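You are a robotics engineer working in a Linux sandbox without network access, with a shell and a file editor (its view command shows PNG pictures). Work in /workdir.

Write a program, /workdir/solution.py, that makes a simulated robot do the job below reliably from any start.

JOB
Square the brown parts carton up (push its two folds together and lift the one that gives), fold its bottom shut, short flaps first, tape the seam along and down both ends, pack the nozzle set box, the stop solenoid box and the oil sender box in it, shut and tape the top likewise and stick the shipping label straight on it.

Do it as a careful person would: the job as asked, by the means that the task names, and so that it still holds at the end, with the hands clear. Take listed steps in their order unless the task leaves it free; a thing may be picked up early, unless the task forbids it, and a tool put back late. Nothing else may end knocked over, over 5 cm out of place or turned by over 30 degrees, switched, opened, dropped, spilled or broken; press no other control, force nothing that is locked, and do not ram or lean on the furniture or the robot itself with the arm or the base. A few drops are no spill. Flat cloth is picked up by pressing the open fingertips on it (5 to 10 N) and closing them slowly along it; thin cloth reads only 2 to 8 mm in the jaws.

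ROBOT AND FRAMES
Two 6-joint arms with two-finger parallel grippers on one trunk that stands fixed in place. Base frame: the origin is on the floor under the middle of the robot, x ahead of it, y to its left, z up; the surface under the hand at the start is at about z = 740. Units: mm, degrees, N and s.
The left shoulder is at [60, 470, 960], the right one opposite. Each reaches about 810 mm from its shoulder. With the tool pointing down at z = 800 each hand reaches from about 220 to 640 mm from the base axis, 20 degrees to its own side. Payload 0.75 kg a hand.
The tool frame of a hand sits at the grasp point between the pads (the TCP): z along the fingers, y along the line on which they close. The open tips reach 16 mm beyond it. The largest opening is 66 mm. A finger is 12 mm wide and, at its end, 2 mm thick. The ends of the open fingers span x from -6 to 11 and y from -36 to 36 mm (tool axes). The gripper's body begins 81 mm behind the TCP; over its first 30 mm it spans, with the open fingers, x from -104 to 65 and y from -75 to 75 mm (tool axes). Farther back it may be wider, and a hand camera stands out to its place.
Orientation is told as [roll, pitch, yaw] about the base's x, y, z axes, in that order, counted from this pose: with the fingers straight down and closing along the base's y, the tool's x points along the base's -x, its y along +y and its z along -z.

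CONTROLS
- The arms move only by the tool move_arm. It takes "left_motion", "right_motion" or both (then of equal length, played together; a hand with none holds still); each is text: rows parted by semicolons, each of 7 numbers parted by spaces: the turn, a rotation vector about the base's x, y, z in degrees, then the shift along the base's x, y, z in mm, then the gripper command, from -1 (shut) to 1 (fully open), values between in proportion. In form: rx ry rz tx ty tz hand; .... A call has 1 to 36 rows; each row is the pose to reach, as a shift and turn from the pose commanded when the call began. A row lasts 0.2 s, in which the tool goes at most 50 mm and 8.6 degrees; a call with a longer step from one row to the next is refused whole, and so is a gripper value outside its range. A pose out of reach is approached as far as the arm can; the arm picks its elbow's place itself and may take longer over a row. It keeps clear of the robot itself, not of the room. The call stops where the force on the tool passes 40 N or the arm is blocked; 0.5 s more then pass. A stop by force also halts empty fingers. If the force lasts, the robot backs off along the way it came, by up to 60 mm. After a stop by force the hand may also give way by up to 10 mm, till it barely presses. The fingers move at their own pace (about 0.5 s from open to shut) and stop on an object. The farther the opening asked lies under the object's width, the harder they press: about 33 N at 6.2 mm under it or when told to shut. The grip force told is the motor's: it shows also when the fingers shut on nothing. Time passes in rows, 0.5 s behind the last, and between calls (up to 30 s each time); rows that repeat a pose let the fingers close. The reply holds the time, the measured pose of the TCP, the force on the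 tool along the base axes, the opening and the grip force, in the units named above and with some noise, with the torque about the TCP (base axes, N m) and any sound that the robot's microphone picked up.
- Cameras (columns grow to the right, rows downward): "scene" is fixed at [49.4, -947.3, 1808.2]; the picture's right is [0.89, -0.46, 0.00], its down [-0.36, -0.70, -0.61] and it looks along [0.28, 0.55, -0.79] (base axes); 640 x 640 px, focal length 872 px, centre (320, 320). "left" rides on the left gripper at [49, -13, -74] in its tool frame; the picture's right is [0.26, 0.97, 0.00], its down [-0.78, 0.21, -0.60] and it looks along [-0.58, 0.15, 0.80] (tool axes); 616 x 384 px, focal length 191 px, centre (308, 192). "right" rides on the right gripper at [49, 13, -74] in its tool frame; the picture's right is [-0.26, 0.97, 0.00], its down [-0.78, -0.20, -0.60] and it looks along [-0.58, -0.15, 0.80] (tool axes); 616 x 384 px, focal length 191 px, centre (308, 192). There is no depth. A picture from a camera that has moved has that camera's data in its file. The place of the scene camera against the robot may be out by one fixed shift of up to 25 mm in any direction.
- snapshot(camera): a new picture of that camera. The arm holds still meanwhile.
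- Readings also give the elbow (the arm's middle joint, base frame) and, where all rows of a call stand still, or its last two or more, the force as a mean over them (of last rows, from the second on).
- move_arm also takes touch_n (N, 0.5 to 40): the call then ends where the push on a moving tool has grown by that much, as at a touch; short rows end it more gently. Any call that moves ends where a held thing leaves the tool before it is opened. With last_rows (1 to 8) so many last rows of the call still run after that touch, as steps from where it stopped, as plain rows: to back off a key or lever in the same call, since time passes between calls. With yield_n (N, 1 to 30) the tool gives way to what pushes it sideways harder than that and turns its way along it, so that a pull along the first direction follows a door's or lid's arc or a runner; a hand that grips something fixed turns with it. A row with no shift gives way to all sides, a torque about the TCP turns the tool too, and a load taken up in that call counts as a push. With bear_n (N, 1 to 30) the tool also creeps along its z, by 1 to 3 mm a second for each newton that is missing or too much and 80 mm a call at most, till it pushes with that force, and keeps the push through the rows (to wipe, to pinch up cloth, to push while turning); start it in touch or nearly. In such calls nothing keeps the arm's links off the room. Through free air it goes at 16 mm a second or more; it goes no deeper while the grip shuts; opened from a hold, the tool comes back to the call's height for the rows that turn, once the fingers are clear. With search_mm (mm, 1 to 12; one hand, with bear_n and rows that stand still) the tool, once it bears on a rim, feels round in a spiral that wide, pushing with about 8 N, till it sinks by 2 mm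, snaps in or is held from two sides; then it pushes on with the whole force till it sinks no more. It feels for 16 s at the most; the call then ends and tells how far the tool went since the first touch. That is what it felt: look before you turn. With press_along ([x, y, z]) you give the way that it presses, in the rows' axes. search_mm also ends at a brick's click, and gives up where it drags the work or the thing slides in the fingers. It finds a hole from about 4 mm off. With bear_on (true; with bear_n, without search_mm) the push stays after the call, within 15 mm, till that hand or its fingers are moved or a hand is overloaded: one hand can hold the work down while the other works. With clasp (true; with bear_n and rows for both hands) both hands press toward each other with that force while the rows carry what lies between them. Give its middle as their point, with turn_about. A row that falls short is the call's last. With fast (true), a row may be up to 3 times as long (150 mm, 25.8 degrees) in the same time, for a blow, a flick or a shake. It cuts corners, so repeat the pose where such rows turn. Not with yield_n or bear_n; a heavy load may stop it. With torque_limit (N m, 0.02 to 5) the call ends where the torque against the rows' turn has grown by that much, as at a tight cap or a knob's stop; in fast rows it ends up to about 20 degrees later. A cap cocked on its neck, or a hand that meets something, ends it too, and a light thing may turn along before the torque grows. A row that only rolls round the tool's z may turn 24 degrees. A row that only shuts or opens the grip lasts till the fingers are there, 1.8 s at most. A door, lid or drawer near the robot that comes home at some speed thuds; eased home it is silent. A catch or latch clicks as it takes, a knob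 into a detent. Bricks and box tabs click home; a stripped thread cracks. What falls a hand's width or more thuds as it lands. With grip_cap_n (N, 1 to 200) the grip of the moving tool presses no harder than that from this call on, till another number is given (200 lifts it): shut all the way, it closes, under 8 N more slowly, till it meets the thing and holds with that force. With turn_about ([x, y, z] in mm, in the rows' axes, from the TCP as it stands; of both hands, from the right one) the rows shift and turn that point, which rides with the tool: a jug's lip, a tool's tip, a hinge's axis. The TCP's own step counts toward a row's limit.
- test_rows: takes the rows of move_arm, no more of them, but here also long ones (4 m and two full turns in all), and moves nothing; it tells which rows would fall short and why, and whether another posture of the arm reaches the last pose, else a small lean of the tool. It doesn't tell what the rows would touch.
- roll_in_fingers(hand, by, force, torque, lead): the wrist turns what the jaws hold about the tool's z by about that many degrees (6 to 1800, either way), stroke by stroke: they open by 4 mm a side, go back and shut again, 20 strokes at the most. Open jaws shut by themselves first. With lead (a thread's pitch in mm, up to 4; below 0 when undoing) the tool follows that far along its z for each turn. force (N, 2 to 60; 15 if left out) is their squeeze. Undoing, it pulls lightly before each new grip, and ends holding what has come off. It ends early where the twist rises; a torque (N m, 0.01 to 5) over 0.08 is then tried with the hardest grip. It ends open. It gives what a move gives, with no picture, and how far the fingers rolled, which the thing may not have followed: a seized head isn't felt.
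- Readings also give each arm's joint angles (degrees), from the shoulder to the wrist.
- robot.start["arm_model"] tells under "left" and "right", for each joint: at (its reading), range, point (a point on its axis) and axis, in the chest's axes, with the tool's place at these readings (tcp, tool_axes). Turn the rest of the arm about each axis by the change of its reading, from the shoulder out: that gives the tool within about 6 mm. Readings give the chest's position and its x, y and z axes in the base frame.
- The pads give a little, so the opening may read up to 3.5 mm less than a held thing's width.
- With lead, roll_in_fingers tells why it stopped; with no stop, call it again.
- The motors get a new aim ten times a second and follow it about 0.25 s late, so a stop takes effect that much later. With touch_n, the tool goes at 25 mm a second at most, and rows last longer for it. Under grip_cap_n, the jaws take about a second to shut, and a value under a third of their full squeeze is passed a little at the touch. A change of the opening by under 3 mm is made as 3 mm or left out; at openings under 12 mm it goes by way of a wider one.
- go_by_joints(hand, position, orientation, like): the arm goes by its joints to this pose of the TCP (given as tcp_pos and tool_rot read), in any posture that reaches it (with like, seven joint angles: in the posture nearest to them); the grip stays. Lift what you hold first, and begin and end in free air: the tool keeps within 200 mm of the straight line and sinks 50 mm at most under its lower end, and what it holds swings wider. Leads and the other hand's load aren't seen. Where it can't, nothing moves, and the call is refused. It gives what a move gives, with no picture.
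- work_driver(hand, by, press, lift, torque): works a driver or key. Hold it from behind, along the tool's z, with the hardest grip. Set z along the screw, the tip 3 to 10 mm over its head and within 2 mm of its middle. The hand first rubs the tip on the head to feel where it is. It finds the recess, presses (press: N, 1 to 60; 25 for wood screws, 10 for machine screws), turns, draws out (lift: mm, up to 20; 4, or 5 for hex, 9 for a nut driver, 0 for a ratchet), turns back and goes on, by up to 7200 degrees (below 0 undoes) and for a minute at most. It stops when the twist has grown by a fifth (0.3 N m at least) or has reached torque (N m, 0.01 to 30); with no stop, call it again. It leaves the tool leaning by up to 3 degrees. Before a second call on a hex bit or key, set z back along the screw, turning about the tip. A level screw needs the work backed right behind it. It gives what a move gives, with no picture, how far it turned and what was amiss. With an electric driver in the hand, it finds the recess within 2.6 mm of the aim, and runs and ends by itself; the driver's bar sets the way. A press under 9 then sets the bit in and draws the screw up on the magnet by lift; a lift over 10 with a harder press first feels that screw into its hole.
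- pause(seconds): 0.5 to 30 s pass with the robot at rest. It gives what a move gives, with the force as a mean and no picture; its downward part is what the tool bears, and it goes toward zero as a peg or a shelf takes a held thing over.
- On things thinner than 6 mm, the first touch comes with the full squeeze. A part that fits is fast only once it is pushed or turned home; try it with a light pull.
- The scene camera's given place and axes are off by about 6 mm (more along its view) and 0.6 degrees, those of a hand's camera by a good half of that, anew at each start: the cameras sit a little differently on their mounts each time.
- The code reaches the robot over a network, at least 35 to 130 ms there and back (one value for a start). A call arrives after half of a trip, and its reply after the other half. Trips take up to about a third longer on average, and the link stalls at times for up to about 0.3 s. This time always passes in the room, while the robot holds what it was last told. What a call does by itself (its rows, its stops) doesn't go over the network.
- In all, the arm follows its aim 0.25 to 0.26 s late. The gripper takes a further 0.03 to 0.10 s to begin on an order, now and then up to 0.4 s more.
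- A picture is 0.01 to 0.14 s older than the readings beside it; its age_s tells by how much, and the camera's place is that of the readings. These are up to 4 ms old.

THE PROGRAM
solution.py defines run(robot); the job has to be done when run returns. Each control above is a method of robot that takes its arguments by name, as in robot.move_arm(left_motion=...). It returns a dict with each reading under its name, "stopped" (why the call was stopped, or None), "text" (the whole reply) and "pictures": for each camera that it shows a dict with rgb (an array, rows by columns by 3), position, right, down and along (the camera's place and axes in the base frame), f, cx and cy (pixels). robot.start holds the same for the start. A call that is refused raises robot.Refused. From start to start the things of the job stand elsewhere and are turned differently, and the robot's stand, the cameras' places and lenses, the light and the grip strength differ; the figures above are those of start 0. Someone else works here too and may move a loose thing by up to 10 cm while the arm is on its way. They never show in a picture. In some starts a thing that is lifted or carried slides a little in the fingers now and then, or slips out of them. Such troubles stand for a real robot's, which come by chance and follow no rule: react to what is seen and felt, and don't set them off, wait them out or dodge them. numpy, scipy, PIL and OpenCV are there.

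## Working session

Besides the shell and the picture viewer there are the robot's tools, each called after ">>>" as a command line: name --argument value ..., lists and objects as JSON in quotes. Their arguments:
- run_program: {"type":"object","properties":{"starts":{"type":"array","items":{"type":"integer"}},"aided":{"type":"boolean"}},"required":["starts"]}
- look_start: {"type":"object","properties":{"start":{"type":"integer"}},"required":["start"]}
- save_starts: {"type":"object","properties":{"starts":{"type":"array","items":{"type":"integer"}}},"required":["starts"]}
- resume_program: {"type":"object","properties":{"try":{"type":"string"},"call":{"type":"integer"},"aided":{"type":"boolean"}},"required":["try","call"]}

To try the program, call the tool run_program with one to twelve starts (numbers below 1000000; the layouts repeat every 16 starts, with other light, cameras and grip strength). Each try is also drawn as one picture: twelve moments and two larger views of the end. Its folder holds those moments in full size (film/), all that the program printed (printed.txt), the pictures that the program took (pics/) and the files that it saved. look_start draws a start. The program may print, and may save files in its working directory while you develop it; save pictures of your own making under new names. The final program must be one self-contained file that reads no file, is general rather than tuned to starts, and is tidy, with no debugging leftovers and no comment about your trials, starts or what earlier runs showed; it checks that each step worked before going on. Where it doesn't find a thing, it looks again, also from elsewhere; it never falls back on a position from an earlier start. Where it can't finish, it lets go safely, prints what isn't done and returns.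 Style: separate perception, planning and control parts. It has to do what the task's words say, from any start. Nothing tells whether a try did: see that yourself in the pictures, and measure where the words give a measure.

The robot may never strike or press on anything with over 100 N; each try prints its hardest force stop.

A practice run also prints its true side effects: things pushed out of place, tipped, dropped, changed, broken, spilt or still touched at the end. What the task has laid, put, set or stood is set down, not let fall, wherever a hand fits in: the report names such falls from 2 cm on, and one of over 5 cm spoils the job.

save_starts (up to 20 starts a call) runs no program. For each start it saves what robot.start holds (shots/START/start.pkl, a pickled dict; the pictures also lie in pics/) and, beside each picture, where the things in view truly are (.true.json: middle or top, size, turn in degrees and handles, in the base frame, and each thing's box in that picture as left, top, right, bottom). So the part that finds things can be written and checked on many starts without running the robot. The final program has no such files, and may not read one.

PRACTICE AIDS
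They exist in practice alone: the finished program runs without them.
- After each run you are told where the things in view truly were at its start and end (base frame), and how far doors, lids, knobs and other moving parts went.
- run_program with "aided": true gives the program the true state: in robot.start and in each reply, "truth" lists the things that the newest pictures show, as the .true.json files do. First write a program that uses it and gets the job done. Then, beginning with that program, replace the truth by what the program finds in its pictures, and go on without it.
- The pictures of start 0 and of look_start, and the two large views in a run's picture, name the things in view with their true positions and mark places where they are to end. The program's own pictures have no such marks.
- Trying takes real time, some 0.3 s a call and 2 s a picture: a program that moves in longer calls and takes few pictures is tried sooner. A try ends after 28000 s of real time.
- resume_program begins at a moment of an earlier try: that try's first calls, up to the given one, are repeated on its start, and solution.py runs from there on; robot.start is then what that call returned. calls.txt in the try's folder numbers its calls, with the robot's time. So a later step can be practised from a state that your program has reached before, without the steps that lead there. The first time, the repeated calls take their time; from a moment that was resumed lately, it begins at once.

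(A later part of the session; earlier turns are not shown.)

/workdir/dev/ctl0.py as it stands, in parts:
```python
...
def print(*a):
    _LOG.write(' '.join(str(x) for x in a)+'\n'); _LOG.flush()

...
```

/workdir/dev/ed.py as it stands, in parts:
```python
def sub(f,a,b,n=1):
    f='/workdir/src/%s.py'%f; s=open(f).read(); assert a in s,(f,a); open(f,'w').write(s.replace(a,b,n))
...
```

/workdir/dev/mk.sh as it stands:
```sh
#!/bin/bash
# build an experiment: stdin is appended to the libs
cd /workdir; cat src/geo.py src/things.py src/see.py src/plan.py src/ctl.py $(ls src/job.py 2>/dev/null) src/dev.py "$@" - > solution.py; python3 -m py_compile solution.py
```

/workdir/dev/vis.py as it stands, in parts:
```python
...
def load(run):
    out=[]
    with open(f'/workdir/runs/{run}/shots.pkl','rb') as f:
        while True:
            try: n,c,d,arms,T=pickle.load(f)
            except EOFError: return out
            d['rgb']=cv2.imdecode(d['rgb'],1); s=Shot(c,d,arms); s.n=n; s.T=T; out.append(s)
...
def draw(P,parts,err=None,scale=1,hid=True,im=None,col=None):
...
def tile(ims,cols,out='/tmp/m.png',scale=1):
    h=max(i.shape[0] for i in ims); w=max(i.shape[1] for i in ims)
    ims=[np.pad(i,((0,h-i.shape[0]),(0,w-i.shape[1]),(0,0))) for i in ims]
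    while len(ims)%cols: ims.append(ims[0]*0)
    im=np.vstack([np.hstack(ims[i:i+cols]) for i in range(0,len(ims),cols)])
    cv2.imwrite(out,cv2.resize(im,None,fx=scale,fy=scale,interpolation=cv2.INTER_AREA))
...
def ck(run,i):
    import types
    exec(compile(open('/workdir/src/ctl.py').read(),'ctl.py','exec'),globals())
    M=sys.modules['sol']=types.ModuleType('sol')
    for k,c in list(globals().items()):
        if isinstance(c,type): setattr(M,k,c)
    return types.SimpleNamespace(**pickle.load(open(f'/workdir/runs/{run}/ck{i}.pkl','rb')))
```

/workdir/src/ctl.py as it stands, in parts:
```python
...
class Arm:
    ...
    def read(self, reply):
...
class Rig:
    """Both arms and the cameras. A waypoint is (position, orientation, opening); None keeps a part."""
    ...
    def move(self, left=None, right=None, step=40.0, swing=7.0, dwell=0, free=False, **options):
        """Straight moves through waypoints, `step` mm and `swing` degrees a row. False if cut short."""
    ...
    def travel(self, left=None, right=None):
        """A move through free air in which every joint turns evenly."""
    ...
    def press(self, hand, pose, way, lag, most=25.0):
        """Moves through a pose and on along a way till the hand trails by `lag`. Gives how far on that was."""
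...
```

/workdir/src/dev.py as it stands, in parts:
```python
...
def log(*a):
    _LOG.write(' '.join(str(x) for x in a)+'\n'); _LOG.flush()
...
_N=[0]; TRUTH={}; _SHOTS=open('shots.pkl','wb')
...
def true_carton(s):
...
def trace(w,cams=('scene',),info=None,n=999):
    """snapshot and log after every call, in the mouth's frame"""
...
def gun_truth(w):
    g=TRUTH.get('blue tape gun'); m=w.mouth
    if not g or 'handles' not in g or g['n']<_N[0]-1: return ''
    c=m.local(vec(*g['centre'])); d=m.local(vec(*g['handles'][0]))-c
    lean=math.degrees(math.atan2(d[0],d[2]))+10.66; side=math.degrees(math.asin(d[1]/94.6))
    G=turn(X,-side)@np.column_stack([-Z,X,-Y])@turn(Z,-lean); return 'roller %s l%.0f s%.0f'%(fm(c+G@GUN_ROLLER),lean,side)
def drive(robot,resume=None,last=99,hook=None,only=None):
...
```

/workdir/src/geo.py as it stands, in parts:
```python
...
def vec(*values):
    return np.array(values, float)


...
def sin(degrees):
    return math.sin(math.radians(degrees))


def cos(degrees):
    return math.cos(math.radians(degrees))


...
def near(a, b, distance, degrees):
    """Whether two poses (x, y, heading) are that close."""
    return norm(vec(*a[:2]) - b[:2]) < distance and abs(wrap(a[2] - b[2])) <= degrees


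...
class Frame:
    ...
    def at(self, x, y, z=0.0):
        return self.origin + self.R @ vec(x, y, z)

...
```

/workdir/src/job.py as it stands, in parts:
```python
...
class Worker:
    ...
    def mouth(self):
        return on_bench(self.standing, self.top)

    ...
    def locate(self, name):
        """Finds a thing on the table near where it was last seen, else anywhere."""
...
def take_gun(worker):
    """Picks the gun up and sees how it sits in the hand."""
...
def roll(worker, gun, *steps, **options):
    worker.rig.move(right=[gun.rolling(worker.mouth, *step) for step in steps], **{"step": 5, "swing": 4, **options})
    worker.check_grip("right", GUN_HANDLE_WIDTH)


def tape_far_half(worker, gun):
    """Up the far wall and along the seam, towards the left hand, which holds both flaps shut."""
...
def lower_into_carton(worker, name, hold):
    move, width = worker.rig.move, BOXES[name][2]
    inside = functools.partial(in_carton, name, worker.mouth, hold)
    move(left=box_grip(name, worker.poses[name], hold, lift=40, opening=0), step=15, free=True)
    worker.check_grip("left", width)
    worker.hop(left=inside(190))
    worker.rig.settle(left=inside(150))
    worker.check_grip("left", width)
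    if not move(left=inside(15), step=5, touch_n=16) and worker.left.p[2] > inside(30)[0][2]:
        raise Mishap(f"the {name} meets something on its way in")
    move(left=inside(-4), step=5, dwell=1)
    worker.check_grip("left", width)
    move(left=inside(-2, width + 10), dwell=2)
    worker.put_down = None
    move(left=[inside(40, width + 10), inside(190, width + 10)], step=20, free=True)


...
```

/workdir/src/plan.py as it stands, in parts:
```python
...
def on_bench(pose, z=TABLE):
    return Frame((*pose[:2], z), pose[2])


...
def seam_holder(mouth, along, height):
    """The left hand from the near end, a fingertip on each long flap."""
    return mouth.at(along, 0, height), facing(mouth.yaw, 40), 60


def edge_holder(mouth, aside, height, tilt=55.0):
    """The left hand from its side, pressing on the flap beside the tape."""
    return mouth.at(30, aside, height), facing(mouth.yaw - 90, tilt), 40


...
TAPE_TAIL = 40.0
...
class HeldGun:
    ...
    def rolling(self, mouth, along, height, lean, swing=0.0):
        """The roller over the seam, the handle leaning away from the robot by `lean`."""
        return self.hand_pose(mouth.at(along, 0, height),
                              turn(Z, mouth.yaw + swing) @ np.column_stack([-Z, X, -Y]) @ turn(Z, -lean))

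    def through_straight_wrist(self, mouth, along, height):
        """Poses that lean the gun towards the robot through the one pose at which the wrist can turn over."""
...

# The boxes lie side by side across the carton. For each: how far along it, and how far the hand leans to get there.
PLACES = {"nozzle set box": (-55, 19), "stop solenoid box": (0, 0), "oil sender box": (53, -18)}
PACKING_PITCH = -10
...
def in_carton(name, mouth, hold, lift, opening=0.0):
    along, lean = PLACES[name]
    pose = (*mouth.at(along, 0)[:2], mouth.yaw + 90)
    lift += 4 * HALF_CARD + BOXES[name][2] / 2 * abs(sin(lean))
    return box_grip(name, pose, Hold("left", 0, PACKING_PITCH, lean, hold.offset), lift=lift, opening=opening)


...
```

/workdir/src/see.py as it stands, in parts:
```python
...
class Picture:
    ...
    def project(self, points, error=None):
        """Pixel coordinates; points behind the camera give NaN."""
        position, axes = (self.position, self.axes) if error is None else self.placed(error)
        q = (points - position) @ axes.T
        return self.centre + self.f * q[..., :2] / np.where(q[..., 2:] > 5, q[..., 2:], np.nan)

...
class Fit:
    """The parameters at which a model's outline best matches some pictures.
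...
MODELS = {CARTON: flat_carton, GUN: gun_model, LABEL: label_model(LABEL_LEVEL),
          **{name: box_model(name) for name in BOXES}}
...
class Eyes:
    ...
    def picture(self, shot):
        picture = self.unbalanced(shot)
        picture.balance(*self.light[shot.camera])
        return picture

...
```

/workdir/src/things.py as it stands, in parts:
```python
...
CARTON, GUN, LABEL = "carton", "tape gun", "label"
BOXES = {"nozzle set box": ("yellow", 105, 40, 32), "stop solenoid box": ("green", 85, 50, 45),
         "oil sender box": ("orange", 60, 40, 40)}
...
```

View /tmp/m.png

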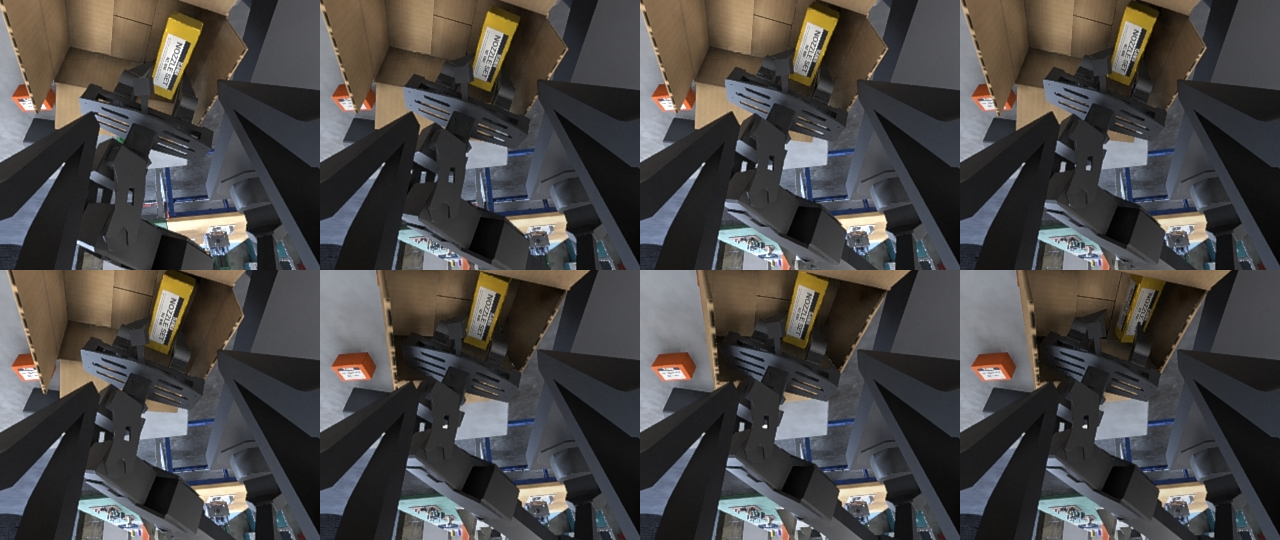

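```bash
cd /workdir; cat src/things.py; sed -n 95,155p src/geo.py
```

```text
# ======================================================================================
# Shapes. A solid is convex and given by its corners; a model maps parameters to (colour, solid) pairs.
# ======================================================================================

TABLE = 740.0
HALF_LENGTH, HALF_WIDTH, HALF_HEIGHT, HALF_CARD, FLAP = 102.0, 71.75, 50.5, 1.75, 71.5
UPRIGHT_TOP = TABLE + 2 * (HALF_HEIGHT + HALF_CARD)
UPTURNED_TOP = UPRIGHT_TOP + FLAP - HALF_CARD
CARTON, GUN, LABEL = "carton", "tape gun", "label"
BOXES = {"nozzle set box": ("yellow", 105, 40, 32), "stop solenoid box": ("green", 85, 50, 45),
         "oil sender box": ("orange", 60, 40, 40)}
GUN_LEVEL, GUN_ROLLER, GUN_ROLL, GUN_GRIP = 769.0, vec(141.5, -52, 0), vec(37, 7, 0), vec(-40, -17.5, 0)
GUN_HANDLE_WIDTH = 24.0
LABEL_LEVEL, LABEL_HALF_LENGTH, LABEL_HALF_WIDTH, LABEL_GRIP = 815.0, 50.0, 31.0, vec(-43, 11, 0)


def block(xs, ys, zs):
    return np.array([(x, y, z) for x in xs for y in ys for z in zs], float)


def rod(a, b, radius, sides=8):
    axis = unit(b - a)
    across = unit(np.cross(axis, X if abs(axis[0]) < 0.8 else Y))
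    angles = np.linspace(0, 2 * np.pi, sides, endpoint=False)[:, None]
    ring = radius * (np.cos(angles) * across + np.sin(angles) * np.cross(axis, across))
    return np.vstack([a + ring, b + ring])


def placed(solid, origin, R):
    return origin + solid @ R.T


def on_table(parts, x, y, yaw, z=0.0):
    R = turn(Z, yaw)
    return [(colour, placed(solid, vec(x, y, z), R)) for colour, solid in parts]


def filled(solids):
    """Points spread through convex solids."""
    clouds = []
    for solid in solids:
        a, b = np.triu_indices(len(solid), 1)
        clouds += [solid] + [solid[a] + share * (solid[b] - solid[a]) for share in (0.25, 0.5, 0.75)]
    points = np.vstack(clouds)
    return points[np.unique(np.round(points / 8), axis=0, return_index=True)[1]]


def finger_wedges(opening):
    """The pointed ends of the fingers, in the tool's axes from the point between the fingertips."""
    wedge = np.vstack([block((-2.3, 8.4), (0, 2), (-0.4,)), block((-11.4, 26.7), (0, 19.3), (-70,))]) + Y * opening / 2
    return [wedge, wedge * (1, -1, 1)]


def finger_solids(opening):
    finger = np.vstack([block((-5, 11), (-1, 4), (1,)), block((-14, 23), (-1, 28), (-48,)),
                        block((-18, 26), (-1, 42), (-80,))]) + Y * opening / 2
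    return [finger, finger * (1, -1, 1)]


HAND_BODY = [block((-35, 25), (-75, 75), (-135, -97)), block((0, 70), (-28, 28), (-150, -92)),
             block((-122, -30), (-25, 25), (-170, -118)), rod(vec(0, 0, -130), vec(0, 0, -230), 42)]


def arm_solids(hand, p, R, opening):
    q = inverse_kinematics(hand, p, R)
    swivel = turn(Z, MIRROR[hand] * q[0]) @ turn(Y, q[1])
    elbow = SHOULDER[hand] + swivel @ vec(sin(ELBOW_BEND), 0, cos(ELBOW_BEND)) * UPPER_ARM
    links = [rod(SHOULDER[hand] - 130 * Z, SHOULDER[hand] + 30 * Z, 75), rod(SHOULDER[hand], elbow, 50),
             rod(elbow - 45 * swivel[:, 1], elbow + 45 * swivel[:, 1], 65), rod(elbow, p - WRIST_TO_TIP * R[:, 2], 45)]
    return links + [placed(solid, p, R) for solid in HAND_BODY + finger_solids(opening)]


def box_model(name):
    colour, length, width, height = BOXES[name]
    parts = [(colour, block((-length / 2, length / 2), (-width / 2, width / 2), (0, height)))]
    return lambda v: on_table(parts, *v, TABLE)


GUN_PARTS = [("blue", block((-153, -23), (-30, -5), (-15, 15))),
             ("card", rod(GUN_ROLL - 24 * Z, GUN_ROLL + 24 * Z, 54.5, 20)),
             ("card", np.array([(x, y, z) for x, y in ((85, 31), (84, 30), (130, -57)) for z in (-24, 24)], float))]

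GUN_PLATE = np.array([(x, y, z) for x, y in ((-39, -34), (142, -52), (147, -45), (70, 26), (-39, 22)) for z in (-29, -26)], float)


def gun_model(v):
    return on_table(GUN_PARTS, *v, GUN_LEVEL)


def gun_in_hand(slip):
    """The gun's origin and axes in the tool's frame. It hangs with its handle against the camera's stalk."""
    axes = from_rotvec(slip[3:]) @ (turn(Y, -38) @ TOOL_DOWN).T
    return slip[:3] - axes @ GUN_GRIP - TIP * Z, axes


def held_gun_model(slip):
    return [(colour, placed(solid, *gun_in_hand(slip))) for colour, solid in GUN_PARTS + [(None, GUN_PLATE)]]


LABEL_SHEET = block((-LABEL_HALF_LENGTH, LABEL_HALF_LENGTH), (-LABEL_HALF_WIDTH, LABEL_HALF_WIDTH), (0,))


def label_model(level):
    """From the label's middle; x points away from its free end."""
    return lambda v: on_table([("white", LABEL_SHEET)], *v, level)


def held_label_model(level, tilt):
    """Pinched at its free end by tilted fingers; v[3] is how far the other end droops."""
    def model(v):
        ribs = [[((2 * share - 1) * LABEL_HALF_LENGTH, y, (y - LABEL_GRIP[1]) * sin(tilt) - v[3] * share ** 1.5)
                 for y in (-LABEL_HALF_WIDTH, LABEL_HALF_WIDTH)] for share in np.linspace(0, 1, 4)]
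        return on_table([("white", np.vstack(strip)) for strip in zip(ribs, ribs[1:])], *v[:3], level)
    return model


FLAT_SOLIDS = [block((-99, 241), (-50, 50), (1, 9)), block((-97, 39), (-118.5, 118.5), (5, 9)),
               block((43, 239), (-122, 122), (8, 11)), block((-97, 99), (-122, 122), (0, 3.5))]


def flat_carton(v):
    """From the middle of the wall that lies underneath; x runs from the fold that stays to the one that lifts."""
    return on_table([("card", solid) for solid in FLAT_SOLIDS], *v, TABLE)


def carton_solids(upper, lower, corner=90.0):
    """Walls and flaps about the carton's middle, z along the tube. Flaps go by their side: +x, -x, +y, -y."""
    slant = vec(cos(corner), sin(corner), 0)
    sides = [(X * HALF_LENGTH, slant, HALF_WIDTH, HALF_HEIGHT - 3.5), (slant * HALF_WIDTH, -X, HALF_LENGTH, HALF_HEIGHT)]
    solids = []
    for i, (middle, along, half, crease) in enumerate(sides):
        for j, sign in enumerate((1, -1)):
            outward = sign * np.cross(along, Z)
            wall = block((-half, half), (-HALF_CARD, HALF_CARD), (-crease, crease))
            solids.append(placed(wall, sign * middle, np.column_stack([along, outward, Z])))
            for up, angle in ((Z, upper[2 * i + j]), (-Z, lower[2 * i + j])):
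                flap = block((3 - half, half - 3), (-HALF_CARD, HALF_CARD), (0, FLAP))
                axes = [along, outward * cos(angle) + up * sin(angle), up * cos(angle) - outward * sin(angle)]
                solids.append(placed(flap, sign * middle + up * crease, np.column_stack(axes)))
    return solids


OPEN, SHUT = (0, 0, 0, 0), (90, 90, 90, 90)


def lying_carton(v):
    """Placed like the flat carton, and opened to the angle v[3]."""
    middle = vec(HALF_WIDTH * cos(v[3]), 0, HALF_CARD + HALF_WIDTH * sin(v[3]))
    solids = [placed(solid, middle, turn(X, 90)) for solid in carton_solids(OPEN, OPEN, v[3])]
    return on_table([("card", solid) for solid in solids], *v[:3], TABLE)


def standing_carton(top):
    """Parameters: the place, the heading of the long side and the angles of the four upper flaps."""
    lower = SHUT if top == UPRIGHT_TOP else OPEN
    return lambda v: on_table([("card", solid) for solid in carton_solids(v[3:7], lower)], *v[:3],
                              top - HALF_HEIGHT - HALF_CARD)


def tipped_carton(v):
    """On an end wall, with the shut bottom towards its x."""
    solids = [solid @ turn(Y, -90).T for solid in carton_solids(OPEN, SHUT)]
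    return on_table([("card", solid) for solid in solids], *v, TABLE + HALF_LENGTH + HALF_CARD)
# ======================================================================================
# Arm model (poses are those of the point between the fingertips)
# ======================================================================================

HANDS = ("left", "right")
SHOULDER = {"left": vec(60, 470, 960), "right": vec(60, -470, 960)}
MIRROR = {"left": -1, "right": 1}
UPPER_ARM, FOREARM, ELBOW_BEND = 305.9, 300.0, 11.31
TIP = 16.0
WRIST_TO_TIP = 199.8 + TIP
JOINT_RANGE = np.array([[-175, 175], [-104, 70], [2, 178], [-175, 175], [-105, 126], [-175, 175]], float)
FULL_OPENING = 66.0


def reach_left(hand, p, R):
    """How much farther the wrist could go from the shoulder."""
    return UPPER_ARM + FOREARM - norm(p - WRIST_TO_TIP * R[:, 2] - SHOULDER[hand])


def inverse_kinematics(hand, p, R, flipped=False):
    def corner(a, b, opposite):
        return math.acos(max(-1.0, min(1.0, (a * a + b * b - opposite * opposite) / (2 * a * b))))

    w = p - WRIST_TO_TIP * R[:, 2] - SHOULDER[hand]
    q1 = math.atan2(w[1], w[0])
    bend = math.radians(ELBOW_BEND)
    q2 = math.atan2(math.hypot(w[0], w[1]), w[2]) - corner(UPPER_ARM, norm(w), FOREARM) - bend
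    q3 = math.pi - corner(UPPER_ARM, FOREARM, norm(w)) + bend
    M = (turn(Z, math.degrees(q1)) @ turn(Y, math.degrees(q2 + q3))).T @ R
    s, m = -1 if flipped else 1, MIRROR[hand]
    q4 = math.atan2(s * M[1, 2], s * M[0, 2])
    q5 = s * math.acos(max(-1.0, min(1.0, M[2, 2])))
    q6 = math.atan2(s * M[2, 1], -s * M[2, 0])
    return np.degrees([m * q1, q2, q3, m * q4, q5, m * q6])


def easy_joints(hand, p, R):
    """Of the wrist's two ways to a pose, the one in which the forearm is twisted less."""
    q = inverse_kinematics(hand, p, R)
    return inverse_kinematics(hand, p, R, True) if abs(q[3]) > 125 and q[4] < 45 else q


def nearest_joints(hand, p, R, near):
    options = [near + wrap(inverse_kinematics(hand, p, R, flipped) - near) for flipped in (False, True)]
    return min(options, key=lambda q: np.abs(q - near).sum())


def forward_kinematics(hand, q):
    m = MIRROR[hand]
    R = turn(Z, m * q[0]) @ turn(Y, q[1])
    elbow = SHOULDER[hand] + R @ vec(sin(ELBOW_BEND), 0, cos(ELBOW_BEND)) * UPPER_ARM
    R = R @ turn(Y, q[2])
    wrist = elbow + R[:, 2] * FOREARM
    R = R @ turn(Z, m * q[3]) @ turn(Y, q[4]) @ turn(Z, m * q[5])
    return wrist + R[:, 2] * WRIST_TO_TIP, R


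def joint_give(q):
    """Per joint: how far it sags off its command, and how far friction lets it trail (degrees)."""
    lever = abs(UPPER_ARM * sin(q[1] + ELBOW_BEND) + FOREARM * sin(q[1] + q[2])) / 400
    return vec(0, 1.15 * lever, 0.4, 0, -0.13, 0), vec(0.22, 0.35 + 0.7 * lever, 0.55, 0.25, 0.3, 0.27)
```

```bash
cd /workdir; python3 - <<'EOF'
exec(open('/workdir/dev/ed.py').read())
sub('plan','''# The boxes lie side by side across the carton. For each: how far along it, and how far the hand leans to get there.
PLACES = {"nozzle set box": (-55, 19), "stop solenoid box": (0, 0), "oil sender box": (53, -18)}''','''# The boxes lie side by side across the carton. For each: how far along it, and how far the hand leans to get there.
PLACES = {"nozzle set box": (-57, 22), "stop solenoid box": (53, -22), "oil sender box": (-3, 0)}''')
sub('plan','''    along, lean = PLACES[name]
    pose = (*mouth.at(along, 0)[:2], mouth.yaw + 90)
''','''    """The last of the way down is along the fingers, which keeps the hand's body off the short flap's edge."""
    along, lean = PLACES[name]
    pose = (*mouth.at(along + sin(lean) * np.clip(lift, 0, 45), 0)[:2], mouth.yaw + 90)
''')
sub('job','''    if not move(left=inside(15), step=5, touch_n=16) and worker.left.p[2] > inside(30)[0][2]:''','''    if not move(left=[inside(45), inside(10)], step=5, touch_n=16) and worker.left.p[2] > inside(20)[0][2]:''')
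sub('job','''[inside(40, width + 10), inside(190''','''[inside(45, width + 10), inside(190''')
EOF
cat dev/ed.py; python3 dev/sum.py 102 13 -k 5-5;  python3 dev/sum.py 102 13 -k 14-14; python3 dev/sum.py 102 3 -k 5-5
```

```text
def sub(f,a,b,n=1):
    f='/workdir/src/%s.py'%f; s=open(f).read(); assert a in s,(f,a); open(f,'w').write(s.replace(a,b,n))
def cut(f,a,b,new):
    """replace from the start of a up to the start of b"""
    f='/workdir/src/%s.py'%f; s=open(f).read(); i=s.index(a); j=s.index(b,i+1); open(f,'w').write(s[:i]+new+s[j:])
--- 13 ck17 @885 t=1388.8 END 
[5@153] #157 locate tape 440,-517,6 err 5,9,2; #175 held_gun -1,1,4,-0,2,0; #179 press l lag14 depth14 F14; SND#182 rip; #183 press r lag17 depth35 F9; SND#184 rip, rip, rip; #188 press l lag10 depth10 F14; SND#192 rip, rip, rip, rip; SND#195 snap, rip; #196 press r lag14 depth28 F9; SND#197 snap; STOP#204 None ["right OOR: row 2 (row 2: the arm can't take that pose from this posture; short by 4.0 mm and 1; #218 356,-70,-23,84,91,84,105 T355,-78,-25 b90 f91 l99 r98 w87; #229 is_taped False; #234 locate tape 453,-514,6 err -34,-380,23; #238 glance tape right None; MISHAP#238 the tape gun has been moved < grab_gun:1812 confirm:1719; #247 356,-71,-23,103,91,84,101 T355,-78,-25 b90 f91 l99 r98 w87; #258 is_taped False; #263 locate tape 453,-514,6 err 4,9,2; #283 held_gun -5,-7,9,1,3,3; #287 press l lag14 depth14 F20; #291 press r lag17 depth36 F10; SND#292 rip; #296 press l lag10 depth10 F11; SND#297 rip; #306 press r lag14 depth26 F9; SND#307 rip; SND#308 snap; #328 383,-83,-19,84,91,114,120 T382,-90,-22 b90 f91 l99 r98 w87; #333 is_taped True;
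--- 13 ck17 @885 t=1388.8 END 
[14@540] #544 locate tape 464,-513,5 err 5,10,2; #562 held_gun -3,1,3,-0,1,0; #566 press l lag14 depth14 F20; SND#570 rip; #570 press r lag17 depth33 F11; SND#571 rip, rip; #575 press l lag10 depth10 F12; SND#579 rip, rip, rip, rip, rip; SND#581 snap, rip; #583 press r lag14 depth30 F9; SND#584 rip, snap, rip; SND#585 snap; #604 362,-72,-18,90,83,116,85 T361,-79,-17 b90 f90 l90 r90 w87; #615 is_taped False; #620 locate tape 476,-513,4 err 5,10,2; #641 held_gun -2,1,5,0,3,-0; #645 press l lag14 depth14 F17; SND#649 rip; #649 press r lag17 depth35 F10; SND#650 rip, rip, rip; #654 press l lag10 depth10 F12; SND#658 rip, rip, rip, rip, rip; SND#660 snap, rip; #662 press r lag14 depth29 F9; SND#663 snap, rip, snap; STOP#669 None ["right OOR: row 2 (row 2: the arm can't take that pose from this posture; short by 4.0 mm and 1; #683 362,-73,-18,90,83,99,85 T362,-81,-17 b90 f90 l90 r90 w87; #694 is_taped False; #699 locate tape 491,-512,2 err 5,8,2; #718 held_gun -3,1,3,-0,1,0; #722 press l lag14 depth14 F19; SND#726 rip; #726 press r lag17 depth34 F10; SND#727 rip, rip, rip; #731 press l lag10 depth10 F10; SND#735 rip, rip, rip, rip; #739 press r lag14 depth29 F8; SND#740 snap, rip, snap; #760 364,-75,-18,90,84,116,86 T364,-83,-17 b90 f90 l90 r90 w88; #765 is_taped True;
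--- 3 ck9 @223 t=376.1 pack 
[5@99] #103 locate tape 434,-385,-1 err -5,-2,-0; #122 held_gun 2,2,7,0,2,-0; #126 press l lag14 depth14 F18; SND#128 rip; #131 press r lag17 depth29 F13; SND#132 rip, rip, rip; #136 press l lag10 depth10 F14; SND#140 rip, rip, rip, rip; #147 press r lag14 depth28 F10; SND#148 rip, snap; #169 369,-71,-22,114,84,114,110 T374,-68,-23 b90 f90 l94 r93 w88; #180 is_taped True;
```

```bash
cd /workdir; python3 - <<'EOF'
exec(open('dev/vis.py').read())
ims=[]
for run,k,rngs,poses in (('102_start13',6,[(219,229)],[(356,-70,-23)]),('102_start13',15,[(605,615),(684,694),(761,765)],[(362,-72,-18),(362,-73,-18),(364,-75,-18)]),('102_start3',6,[(170,180)],[(369,-71,-22)])):
    S=load(run); w=ck(run,k)
    for (a,b),po in zip(rngs,poses):
        m=on_bench(po,w.top)
        sh=[s for s in S if a<=s.n<=b and s.camera!='scene']
        L=[s for s in sh if s.camera=='left'][-1]; R=[s for s in sh if s.camera=='right'][-1]
        for s,pt in ((L,m.at(-100,0,-20)),(R,m.at(100,0,-20))):
            P=w.eyes.picture(s); c=P.project(pt[None])[0].astype(int)
            im=np.pad(s.data['rgb'][:,:,::-1],((100,100),(100,100),(0,0)))[c[1]+40:c[1]+160,c[0]+35:c[0]+165]
            ims.append(cv2.resize(np.clip(im*1.4,0,255).astype(np.uint8),None,fx=2,fy=2,interpolation=cv2.INTER_CUBIC))
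tile(ims[0::2]+ims[1::2],5)
EOF
```

```text
(no output)
```

View /tmp/m.png

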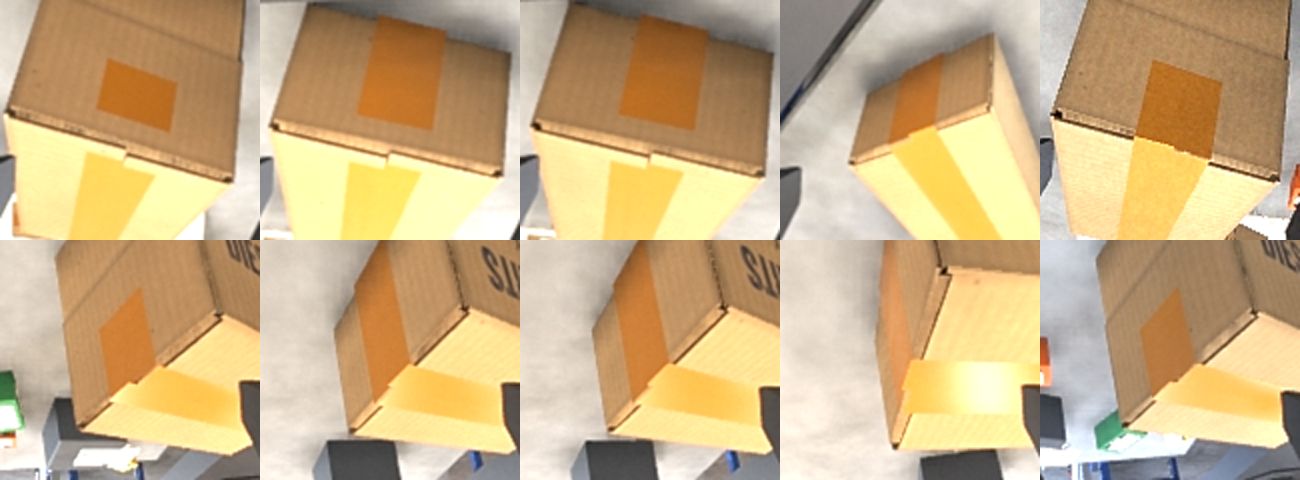

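```bash
cd /workdir; grep -n -A22 "def tape_near_half\|def near_half" dev/src_v1/job.py | cut -c1-170 | head -40; ls dev; dev/mk.sh <<'EOF'
def test(w):
    worker=w
    w.locate(GUN); gun=take_gun(w); tape_far_half(w,gun)
    mouth, rig = worker.mouth, worker.rig
    rig.move(left=[seam_holder(mouth, -35, 15), seam_holder(mouth, -70, 70)], step=15, free=True)
    rig.move(left=[edge_holder(mouth, 150, 70), edge_holder(mouth, 100, 50), edge_holder(mouth, 45, 30)], free=True)
    rig.press("left", edge_holder(mouth, 45, 0), -Z, 10)
    over = gun.through_straight_wrist(mouth, 25, 25)
    rig.move(right=[gun.rolling(mouth, 25, 25, 0), over[0]], step=20, swing=5, free=True)
    rig.move(right=over[1:], step=45, swing=8.1, free=True)
    roll(worker, gun, (32, 22, -55), step=20, free=True)
    roll(worker, gun, (32, -8, -50), (15, -8, -50), (-5, -16, -50), (-30, -20, -50))
    log('AT',_N[0])
    trace(w,('scene',),lambda w:gun_truth(w)+' '+true_carton(w))
    for s in ((-60,-20,-50),(-85,-20,-50),(-95,-17,-50),(-105,-15,-50),(-115,-12,-50),(-125,-10,-50),(-130,-14,-56)):
        roll(worker,gun,s)
    wall = rig.press("right", gun.rolling(mouth, -112, -14, -56), mouth.x, 14, 26) - 112
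    for s in ((wall, -TAPE_TAIL, -56), (wall, -TAPE_TAIL, -42), (wall - 2, -TAPE_TAIL - 2, -32),(-135, -TAPE_TAIL - 4, -24)):
        roll(worker,gun,s,swing=3)
def run(robot): drive(robot,resume=('102_start13',14),only=[test])
EOF
```

```text
ctl0.py
dry.sh
e1.py
e2.py
e3.py
e4.py
e5.py
e6.py
e7.py
ed.py
fake.py
gun0.py
kin.py
last.sh
lastpics.py
lay.json
layouts.py
lb.py
lib0.py
log.sh
mk.sh
mont.py
rect.py
sq0.py
src_v1
stubs.py
sum.py
tp.py
vis.py
```

>>> resume_program --try "102_start13" --call 540 --aided true

```text
start 13: the program ran to its end; ended at 956 s after 70 calls; force stops 0; side effects: pk carton front top is still touched; pk gun is still touched; picture: runs/104_start13/film.png
truly, at the start (base frame, mm): brown parts carton middle [337.0, -33.0, 742.0], turned -20.0 degrees; nozzle set box middle [323.0, 403.0, 756.0], turned 137.0 degrees; brown parts carton inside top [322.0, -75.0, 813.0], turned -20.0 degrees; stop solenoid box middle [543.0, 161.0, 762.0], turned -83.0 degrees; oil sender box middle [401.0, 122.0, 760.0], turned 15.0 degrees; shipping label middle [382.0, 253.0, 815.0], turned -98.0 degrees; label feeder middle [414.0, 249.0, 777.0], turned -98.0 degrees; brown parts carton left wall middle [309.0, -23.0, 748.0], turned to 2.0 degrees (shut 90.0, open 0.0); brown parts carton left bottom flap middle [281.0, -100.0, 748.0], turned to 0.0 degrees (shut 90.0, open 0.0); brown parts carton front bottom flap middle [307.0, -114.0, 742.0], turned to 0.0 degrees (shut 90.0, open 0.0); brown parts carton left top flap middle [338.0, 55.0, 748.0], turned to 0.0 degrees (shut 90.0, open 0.0); brown parts carton front top flap middle [367.0, 48.0, 742.0], turned to 0.0 degrees (shut 90.0, open 0.0); brown parts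 carton back wall middle [469.0, -82.0, 751.0], turned to 178.0 degrees (shut 90.0, open 0.0); brown parts carton back bottom flap middle [439.0, -163.0, 751.0], turned to 0.0 degrees (shut 90.0, open 0.0); brown parts carton back top flap middle [499.0, -1.0, 751.0], turned to 0.0 degrees (shut 90.0, open 0.0); brown parts carton right top flap middle [525.0, -15.0, 744.0], turned to -0.0 degrees (shut 90.0, open 0.0)
truly, at the end (base frame, mm): shipping label middle [382.0, 253.0, 815.0], turned -98.0 degrees; brown parts carton front top flap middle [370.0, -43.0, 843.0], turned to 90.3 degrees (shut 90.0, open 0.0); brown parts carton right top flap middle [423.0, -102.0, 839.0], turned to 90.0 degrees (shut 90.0, open 0.0); blue tape gun middle [212.0, -35.0, 938.0], turned -24.0 degrees; brown parts carton back top flap middle [352.0, -114.0, 843.0], turned to 90.1 degrees (shut 90.0, open 0.0); brown parts carton left top flap middle [299.0, -55.0, 839.0], turned to 90.0 degrees (shut 90.0, open 0.0); brown parts carton back wall middle [340.0, -147.0, 792.0], turned to 92.7 degrees (shut 90.0, open 0.0); brown parts carton left wall middle [265.0, -45.0, 792.0], turned to 87.3 degrees (shut 90.0, open 0.0); label feeder middle [414.0, 249.0, 777.0], turned -98.0 degrees; leaflet middle [763.0, -222.0, 873.0], turned -92.0 degrees
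truly, parts that move: brown parts carton left wall turns from 90 (shut) to 0 (open) degrees: 2 at the start, 2 to 135 on the way, 87.3 at the end; brown parts carton left bottom flap turns from 90 (shut) to 0 (open) degrees: 0 at the start, 0 to 172 on the way, 89.7 at the end; brown parts carton front bottom flap turns from 90 (shut) to 0 (open) degrees: 0 at the start, -1.1 to 90.6 on the way, 90.1 at the end; brown parts carton left top flap turns from 90 (shut) to 0 (open) degrees: 0 at the start, 0 to 132.8 on the way, 90 at the end; brown parts carton front top flap turns from 90 (shut) to 0 (open) degrees: 0 at the start, -108.5 to 90.4 on the way, 90.3 at the end; brown parts carton back wall turns from 90 (shut) to 0 (open) degrees: 178 at the start, 45 to 178 on the way, 92.7 at the end; brown parts carton back bottom flap turns from 90 (shut) to 0 (open) degrees: 0 at the start, -0.5 to 90.6 on the way, 90 at the end; brown parts carton back top flap turns from 90 (shut) to 0 (open) degrees: 0 at the start, -116.5 to 90.3 on the way, 90.1 at the end
```

```bash
cd /workdir; sed -n '/^AT/,$p' runs/104_start13/log.txt | sed 's/ true .*//' | cut -c1-200; ls dev/src_v1; grep -n -i "roll(\|def .*tape\|def lay_tape" dev/src_v1/job.py | cut -c1-200 | head -30
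```

```text
AT 582
  SND#583 ['heard: rip']
#583 test r p-172,10,128 e2,1,8 F3,-5,2 w24 roller -34,-13,9 l-60 s1
  SND#585 ['heard: rip']
#585 test r p-197,11,127 e2,1,7 F3,-6,2 w24 roller -58,-14,10 l-61 s2
#587 test r p-207,10,128 e2,0,6 F4,-3,2 w24 roller -69,-15,10 l-60 s2
#589 test r p-218,9,129 e2,-0,5 F4,-4,0 w24 roller -82,-16,9 l-60 s2
#591 test r p-227,8,131 e2,-1,4 F3,-4,-0 w24 roller -91,-17,11 l-60 s2
  SND#593 ['heard: rip']
#593 test r p-239,9,130 e0,-1,0 F4,-4,-3 w22 roller -126,-13,-14 l-50 s1
#595 test r p-258,9,113 e0,-1,0 F4,-4,-3 w22 roller -131,-15,-19 l-55 s2
  SND#597 ['heard: rip']
#597 test r p-232,8,110 e-6,-2,-3 F-8,4,-4 w23 roller -118,-13,-34 l-50 s1
#599 test r p-224,8,112 e-7,-1,-1 F-9,4,-4 w24 roller -118,-15,-38 l-47 s1
  SND#601 ['heard: rip']
#601 test r p-218,8,112 e-8,-1,-1 F-8,5,-5 w25 roller -117,-19,-43 l-45 s2
#602 press r lag14 depth30 F8
  SND#603 ['heard: snap, rip']
#603 test r p-217,8,88 e-7,-1,1 F-5,-0,0 w25 roller -120,-22,-69 l-44 s3
#605 test r p-185,7,114 e-9,-2,-0 F-8,5,-3 w25 roller -127,-26,-62 l-30 s4
#607 test r p-160,10,131 e-10,0,5 F-7,5,-2 w25 roller -135,-23,-53 l-20 s3
#609 test r p-177,9,129 e-0,-1,-2 F-1,2,-7 w24 roller -167,-18,-57 l-15 s2
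== ck15 @610 t=956.4 END
ctl.py
dev.py
geo.py
job.py
plan.py
see.py
things.py
331:    def roll(self, *steps, **options):
336:    def tape_first_half(self):
343:        roll((140, 40, 10), (130, -41, 10), step=25, free=True)
345:        roll((far, -15, 10), (100, 5, 10), (100, 22, 5))
346:        roll((94, 20, 0), (92, -3, 0))
347:        roll((25, -3, 0))
353:    def tape_second_half(self):
358:        roll((32, 22, -55), step=20, free=True)
359:        roll((32, -8, -50), (15, -8, -50), (-5, -16, -50), (-30, -20, -50))
360:        roll((-85, -20, -50))
361:        roll((-125, -10, -50), (-130, -14, -56))
363:        roll((near, -40, -56))
364:        roll((near, -40, -42), swing=3)
365:        roll((near - 2, -42, -32), swing=3)
366:        roll((-135, -44, -24))
367:        roll((-145, 70, -30), step=20, free=True)
```

```bash
cd /workdir; sed -n 336,366p dev/src_v1/job.py | grep -n "far\|near"; tail -3 runs/104_start13/calls.txt | cut -c1-150; dev/mk.sh <<'EOF'
def test(w):
    worker=w
    w.locate(GUN); gun=take_gun(w); 
    mouth, rig = worker.mouth, worker.rig
    rig.travel(left=seam_holder(mouth, -30, 85))
    rig.move(left=seam_holder(mouth, -30, 50), free=True)
    rig.move(left=seam_holder(mouth, -30, 5), step=8)
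    rig.press("left", seam_holder(mouth, -30, 0), -Z, 14)
    roll(worker, gun, (140, 40, 10), (130, -TAPE_TAIL, 10), step=25, free=True)
    log('AT',_N[0])
    send=Rig.send
    trace(w,('scene',),lambda w:gun_truth(w))
    for s in ((110,-40,10),(98,-40,10),(86,-40,10),(86,-15,10),(100,5,10),(100,22,5),(94,20,0),(92,-3,0),(25,-3,0)):
        roll(worker,gun,s)
    Rig.send=send
    rig.move(left=[seam_holder(mouth, -35, 15), seam_holder(mouth, -70, 70)], step=15, free=True)
    rig.move(left=[edge_holder(mouth, 150, 70), edge_holder(mouth, 100, 50), edge_holder(mouth, 45, 30)], free=True)
    rig.press("left", edge_holder(mouth, 45, 0), -Z, 10)
    over = gun.through_straight_wrist(mouth, 25, 25)
    rig.move(right=[gun.rolling(mouth, 25, 25, 0), over[0]], step=20, swing=5, free=True)
    rig.move(right=over[1:], step=45, swing=8.1, free=True)
    roll(worker, gun, (32, 22, -55), step=20, free=True)
    roll(worker, gun, (32, -8, -50), (15, -8, -50), (-5, -16, -50), (-30, -20, -50))
    trace(w,('scene',),lambda w:gun_truth(w))
    for s in ((-100,-18,-50),(-110,-8,-50),(-116,2,-52),(-124,6,-56),(-122,0,-56),(-110,2,-58),(-100,2,-60),(-94,-6,-60),(-94,-20,-60),(-94,-22,-48),(-100,-26,-38),(-135,-40,-24)):
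        roll(worker,gun,s,swing=3)
def run(robot): drive(robot,resume=('102_start13',14),only=[test])
EOF
```

```text
9:        far = 110 - self.rig.press("right", self.gun.rolling(mouth, 110, -41, 10), -mouth.x, 17, 28)
10:        roll((far, -15, 10), (100, 5, 10), (100, 22, 5))
27:        near = -112 + self.rig.press("right", self.gun.rolling(mouth, -112, -14, -56), mouth.x, 14, 26)
28:        roll((near, -40, -56))
29:        roll((near, -40, -42), swing=3)
30:        roll((near - 2, -42, -32), swing=3)
608 954.5 s snapshot
609 956.4 s move_arm
610 956.4 s snapshot
```

>>> resume_program --try "102_start13" --call 540 --aided true

```text
start 13: the program ran to its end; ended at 867 s after 8 calls; force stops 0; side effects: none; picture: runs/105_start13/film.png
truly, at the start (base frame, mm): brown parts carton middle [337.0, -33.0, 742.0], turned -20.0 degrees; nozzle set box middle [323.0, 403.0, 756.0], turned 137.0 degrees; brown parts carton inside top [322.0, -75.0, 813.0], turned -20.0 degrees; stop solenoid box middle [543.0, 161.0, 762.0], turned -83.0 degrees; oil sender box middle [401.0, 122.0, 760.0], turned 15.0 degrees; shipping label middle [382.0, 253.0, 815.0], turned -98.0 degrees; label feeder middle [414.0, 249.0, 777.0], turned -98.0 degrees; brown parts carton left wall middle [309.0, -23.0, 748.0], turned to 2.0 degrees (shut 90.0, open 0.0); brown parts carton left bottom flap middle [281.0, -100.0, 748.0], turned to 0.0 degrees (shut 90.0, open 0.0); brown parts carton front bottom flap middle [307.0, -114.0, 742.0], turned to 0.0 degrees (shut 90.0, open 0.0); brown parts carton left top flap middle [338.0, 55.0, 748.0], turned to 0.0 degrees (shut 90.0, open 0.0); brown parts carton front top flap middle [367.0, 48.0,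 742.0], turned to 0.0 degrees (shut 90.0, open 0.0); brown parts carton back wall middle [469.0, -82.0, 751.0], turned to 178.0 degrees (shut 90.0, open 0.0); brown parts carton back bottom flap middle [439.0, -163.0, 751.0], turned to 0.0 degrees (shut 90.0, open 0.0); brown parts carton back top flap middle [499.0, -1.0, 751.0], turned to 0.0 degrees (shut 90.0, open 0.0); brown parts carton right top flap middle [525.0, -15.0, 744.0], turned to -0.0 degrees (shut 90.0, open 0.0)
truly, at the end (base frame, mm): brown parts carton middle [381.0, -9.0, 792.0], turned -19.0 degrees; stop solenoid box middle [359.0, -72.0, 766.0], turned -105.0 degrees; oil sender box middle [419.0, -95.0, 767.0], turned -109.0 degrees; shipping label middle [382.0, 253.0, 815.0], turned -98.0 degrees; blue tape gun middle [459.0, -523.0, 769.0], turned 3.0 degrees; label feeder middle [414.0, 249.0, 777.0], turned -98.0 degrees; brown parts carton front top flap middle [373.0, -33.0, 868.0], turned to 45.3 degrees (shut 90.0, open 0.0); brown parts carton back wall middle [340.0, -147.0, 792.0], turned to 92.8 degrees (shut 90.0, open 0.0); brown parts carton left top flap middle [298.0, -55.0, 840.0], turned to 88.5 degrees (shut 90.0, open 0.0); brown parts carton back top flap middle [347.0, -126.0, 871.0], turned to 38.3 degrees (shut 90.0, open 0.0); brown parts carton left wall middle [264.0, -45.0, 792.0], turned to 87.2 degrees (shut 90.0, open 0.0)
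truly, parts that move: brown parts carton left wall turns from 90 (shut) to 0 (open) degrees: 2 at the start, 2 to 87.2 on the way, 87.2 at the end; brown parts carton left bottom flap turns from 90 (shut) to 0 (open) degrees: 0 at the start, 0 to 0 on the way, 0 at the end; brown parts carton front bottom flap turns from 90 (shut) to 0 (open) degrees: 0 at the start, 0 to 90.1 on the way, 90.1 at the end; brown parts carton left top flap turns from 90 (shut) to 0 (open) degrees: 0 at the start, 0 to 88.5 on the way, 88.5 at the end; brown parts carton front top flap turns from 90 (shut) to 0 (open) degrees: 0 at the start, 0 to 45.3 on the way, 45.3 at the end; brown parts carton back wall turns from 90 (shut) to 0 (open) degrees: 178 at the start, 92.8 to 178 on the way, 92.8 at the end; brown parts carton back bottom flap turns from 90 (shut) to 0 (open) degrees: 0 at the start, 0 to 0 on the way, 0 at the end; brown parts carton back top flap turns from 90 (shut) to 0 (open) degrees: 0 at the start, 0 to 38.3 on the way, 38.3 at the end
```

```bash
cd /workdir; sed -n '/^AT/,$p' runs/105_start13/log.txt | cut -c1-200
```

```text
(no output)
```

```bash
cd /workdir; cat runs/105_start13/log.txt | cut -c1-200; head -8 runs/104_start13/log.txt | cut -c1-150
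```

```text
== ck14 @540 t=857.8 test
#544 locate tape 464,-514,5 err 5,9,2
#548 glance tape right None 
  MISHAP#548 the tape gun has been moved < grab_gun:1813 confirm:1720
UNFINISHED the tape gun has been moved
== ck14 @540 t=857.8 test
#544 locate tape 464,-514,5 err 5,9,2
#548 glance tape right 464,-515,3 err 5,8,0
#565 find_held_gun -3,1,6,0,3,-0 
#569 press l lag14 depth14 F19
  SND#573 ['heard: rip']
#573 press r lag17 depth34 F10
  SND#574 ['heard: rip, rip, rip']
```

```bash
cd /workdir; grep -h "glance.*None" runs/10[0-2]_start*/log.txt -H | cut -c1-80; python3 - <<'EOF'
exec(open('dev/vis.py').read())
import re
ims=[]
for run,k in (('105_start13',14),('102_start13',14)):
    S=load(run); w=ck('102_start13',k); last={}
    for l in open(f'runs/{run}/log.txt'):
        m=re.match(r'#(\d+) (locate|glance) (\w+) (?:(left|right) )?(?:right )?(\S+)',l)
        if not m or m[3] not in('tape','label'): continue
        if m[2]=='locate': last[m[3]]=vec(*map(float,m[5].split(','))); continue
        n=int(m[1]); P=[w.eyes.picture(s) for s in S if n-2<s.n<=n]; name={'tape':GUN,'label':LABEL}[m[3]]
        f=Fit(MODELS[name],last[m[3]],(8,8,5),P); print(run,n,m[3],m[5],f.values,round(f.agreement,2),f.seen,f.matched,f.sigma)
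        if m[5]=='None':
            for p,e in zip(P,f.errors):
                im=draw(p,MODELS[name](f.values),e,2); c=(p.project(vec(*f.values[:2],790)[None])[0]*2).astype(int)
                ims.append(np.pad(im,((200,200),(200,200),(0,0)))[c[1]+50:c[1]+350,c[0]+40:c[0]+360])
tile(ims,4)
EOF
```

```text
runs/100_start3/log.txt:#226 glance tape right None 
runs/102_start13/log.txt:#238 glance tape right None 
runs/102_start13/log.txt:#774 glance label right None 
runs/102_start13/log.txt:#803 glance label right None 
105_start13 548 tape None [ 464.6 -513.9    3.5] 0.59 [108, 20] [68, 11] [1.7 1.5 0.5]Traceback (most recent call last):
  File "<stdin>", line 11, in <module>
KeyError: 'tape'
```

View /tmp/m.png

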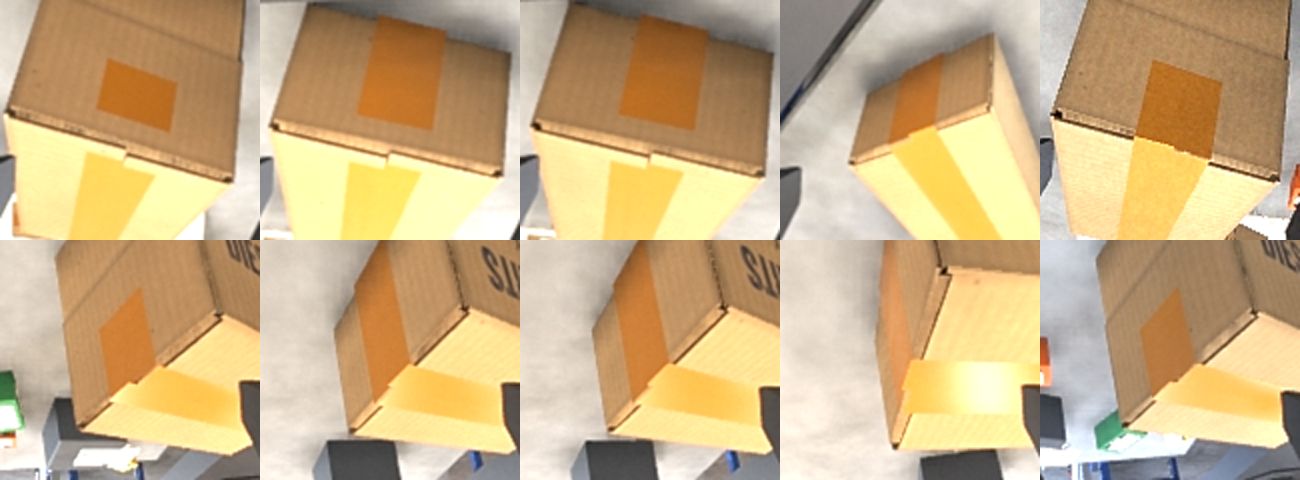

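```bash
cd /workdir; python3 - <<'EOF'
exec(open('dev/vis.py').read())
import re
ims=[]; rng=np.random.default_rng(0)
for run,k in (('102_start13',14),):
    S=load(run); w=ck('102_start13',k); last={}
    for l in open(f'runs/{run}/log.txt'):
        m=re.match(r'#(\d+) (locate|glance) (\w+) (?:(left|right) )?(?:right )?(\S+)',l)
        if not m or m[3]=='carton': continue
        if m[5]!='None' and (m[2]=='locate' or m[3] not in last): last[m[3]]=vec(*map(float,m[5].split(',')))
        if m[2]=='locate': continue
        n=int(m[1]); P=[w.eyes.picture(s) for s in S if n-2<s.n<=n]; name={'tape':GUN,'label':LABEL,**{b.split()[0]:b for b in BOXES}}[m[3]]
        f=Fit(MODELS[name],last[m[3]],(8,8,5),P); o=[]
        for d in (20,30,30,50,50,80):
            a=rng.uniform(0,360); g=last[m[3]]+vec(d*cos(a),d*sin(a),rng.normal()*8); h=Fit(MODELS[name],g,(8,8,5),P)
            if near(h.values,g,15,12): o.append('%d:%.2f'%(d,h.agreement))
        print(n,m[3],m[5]=='None',round(f.agreement,2),f.seen,f.matched,f.sigma,*o)
        if m[5]=='None':
            for p,e in zip(P,f.errors):
                im=draw(p,MODELS[name](f.values),e,2); c=(p.project(vec(*f.values[:2],790)[None])[0]*2).astype(int)
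                ims.append(np.pad(im,((200,200),(200,200),(0,0)))[c[1]+80:c[1]+320,c[0]+40:c[0]+360])
tile(ims[:4],4)
EOF
```

```text
24 oil False 0.94 [50, 26] [50, 26] [1.4 1.3 1. ] 50:0.13 50:0.13 80:0.00
37 oil False 0.0 [0, 26] [0, 0] [8. 8. 5.] 20:0.00 30:0.00 30:0.00 50:0.00 50:0.00 80:0.00
42 tape False 0.64 [110, 47] [65, 39] [1.6 1.3 0.4]
161 tape False 0.61 [109, 19] [70, 11] [1.6 1.5 0.4] 50:0.09 80:0.00
238 tape True 0.61 [108, 22] [71, 12] [1.6 1.5 0.5] 50:0.10 50:0.15
267 tape False 0.6 [109, 19] [69, 11] [1.7 1.5 0.5] 30:0.10 80:0.07
385 nozzle False 0.96 [81, 35] [81, 35] [1.3 1.4 0.5] 80:0.00
426 nozzle False 0.96 [82, 35] [82, 35] [1.3 1.4 0.5]
459 stop False 0.72 [72, 32] [72, 7] [1.5 1.4 0.6] 30:0.00 30:0.16 50:0.21 50:0.22 80:0.00
491 oil False 0.84 [52, 22] [52, 14] [1.5 1.4 0.9] 50:0.07 50:0.01 80:0.00
548 tape False 0.62 [107, 22] [70, 13] [1.6 1.4 0.4] 80:0.09
624 tape False 0.62 [108, 25] [72, 14] [1.7 1.4 0.4] 50:0.14 80:0.10
703 tape False 0.64 [109, 26] [71, 18] [1.7 1.3 0.4] 80:0.04
774 label True 0.27 [32, 0] [10, 0] [3.9 3.6 3.5] 20:0.19 30:0.18 50:0.13 50:0.00 80:0.11
803 label True 0.14 [31, 0] [5, 0] [4.1 4.3 4.3] 20:0.23 30:0.31 30:0.31 50:0.32 50:0.09 80:0.22
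866 tape False 0.62 [108, 30] [70, 19] [1.6 1.4 0.4] 50:0.09 80:0.00
```

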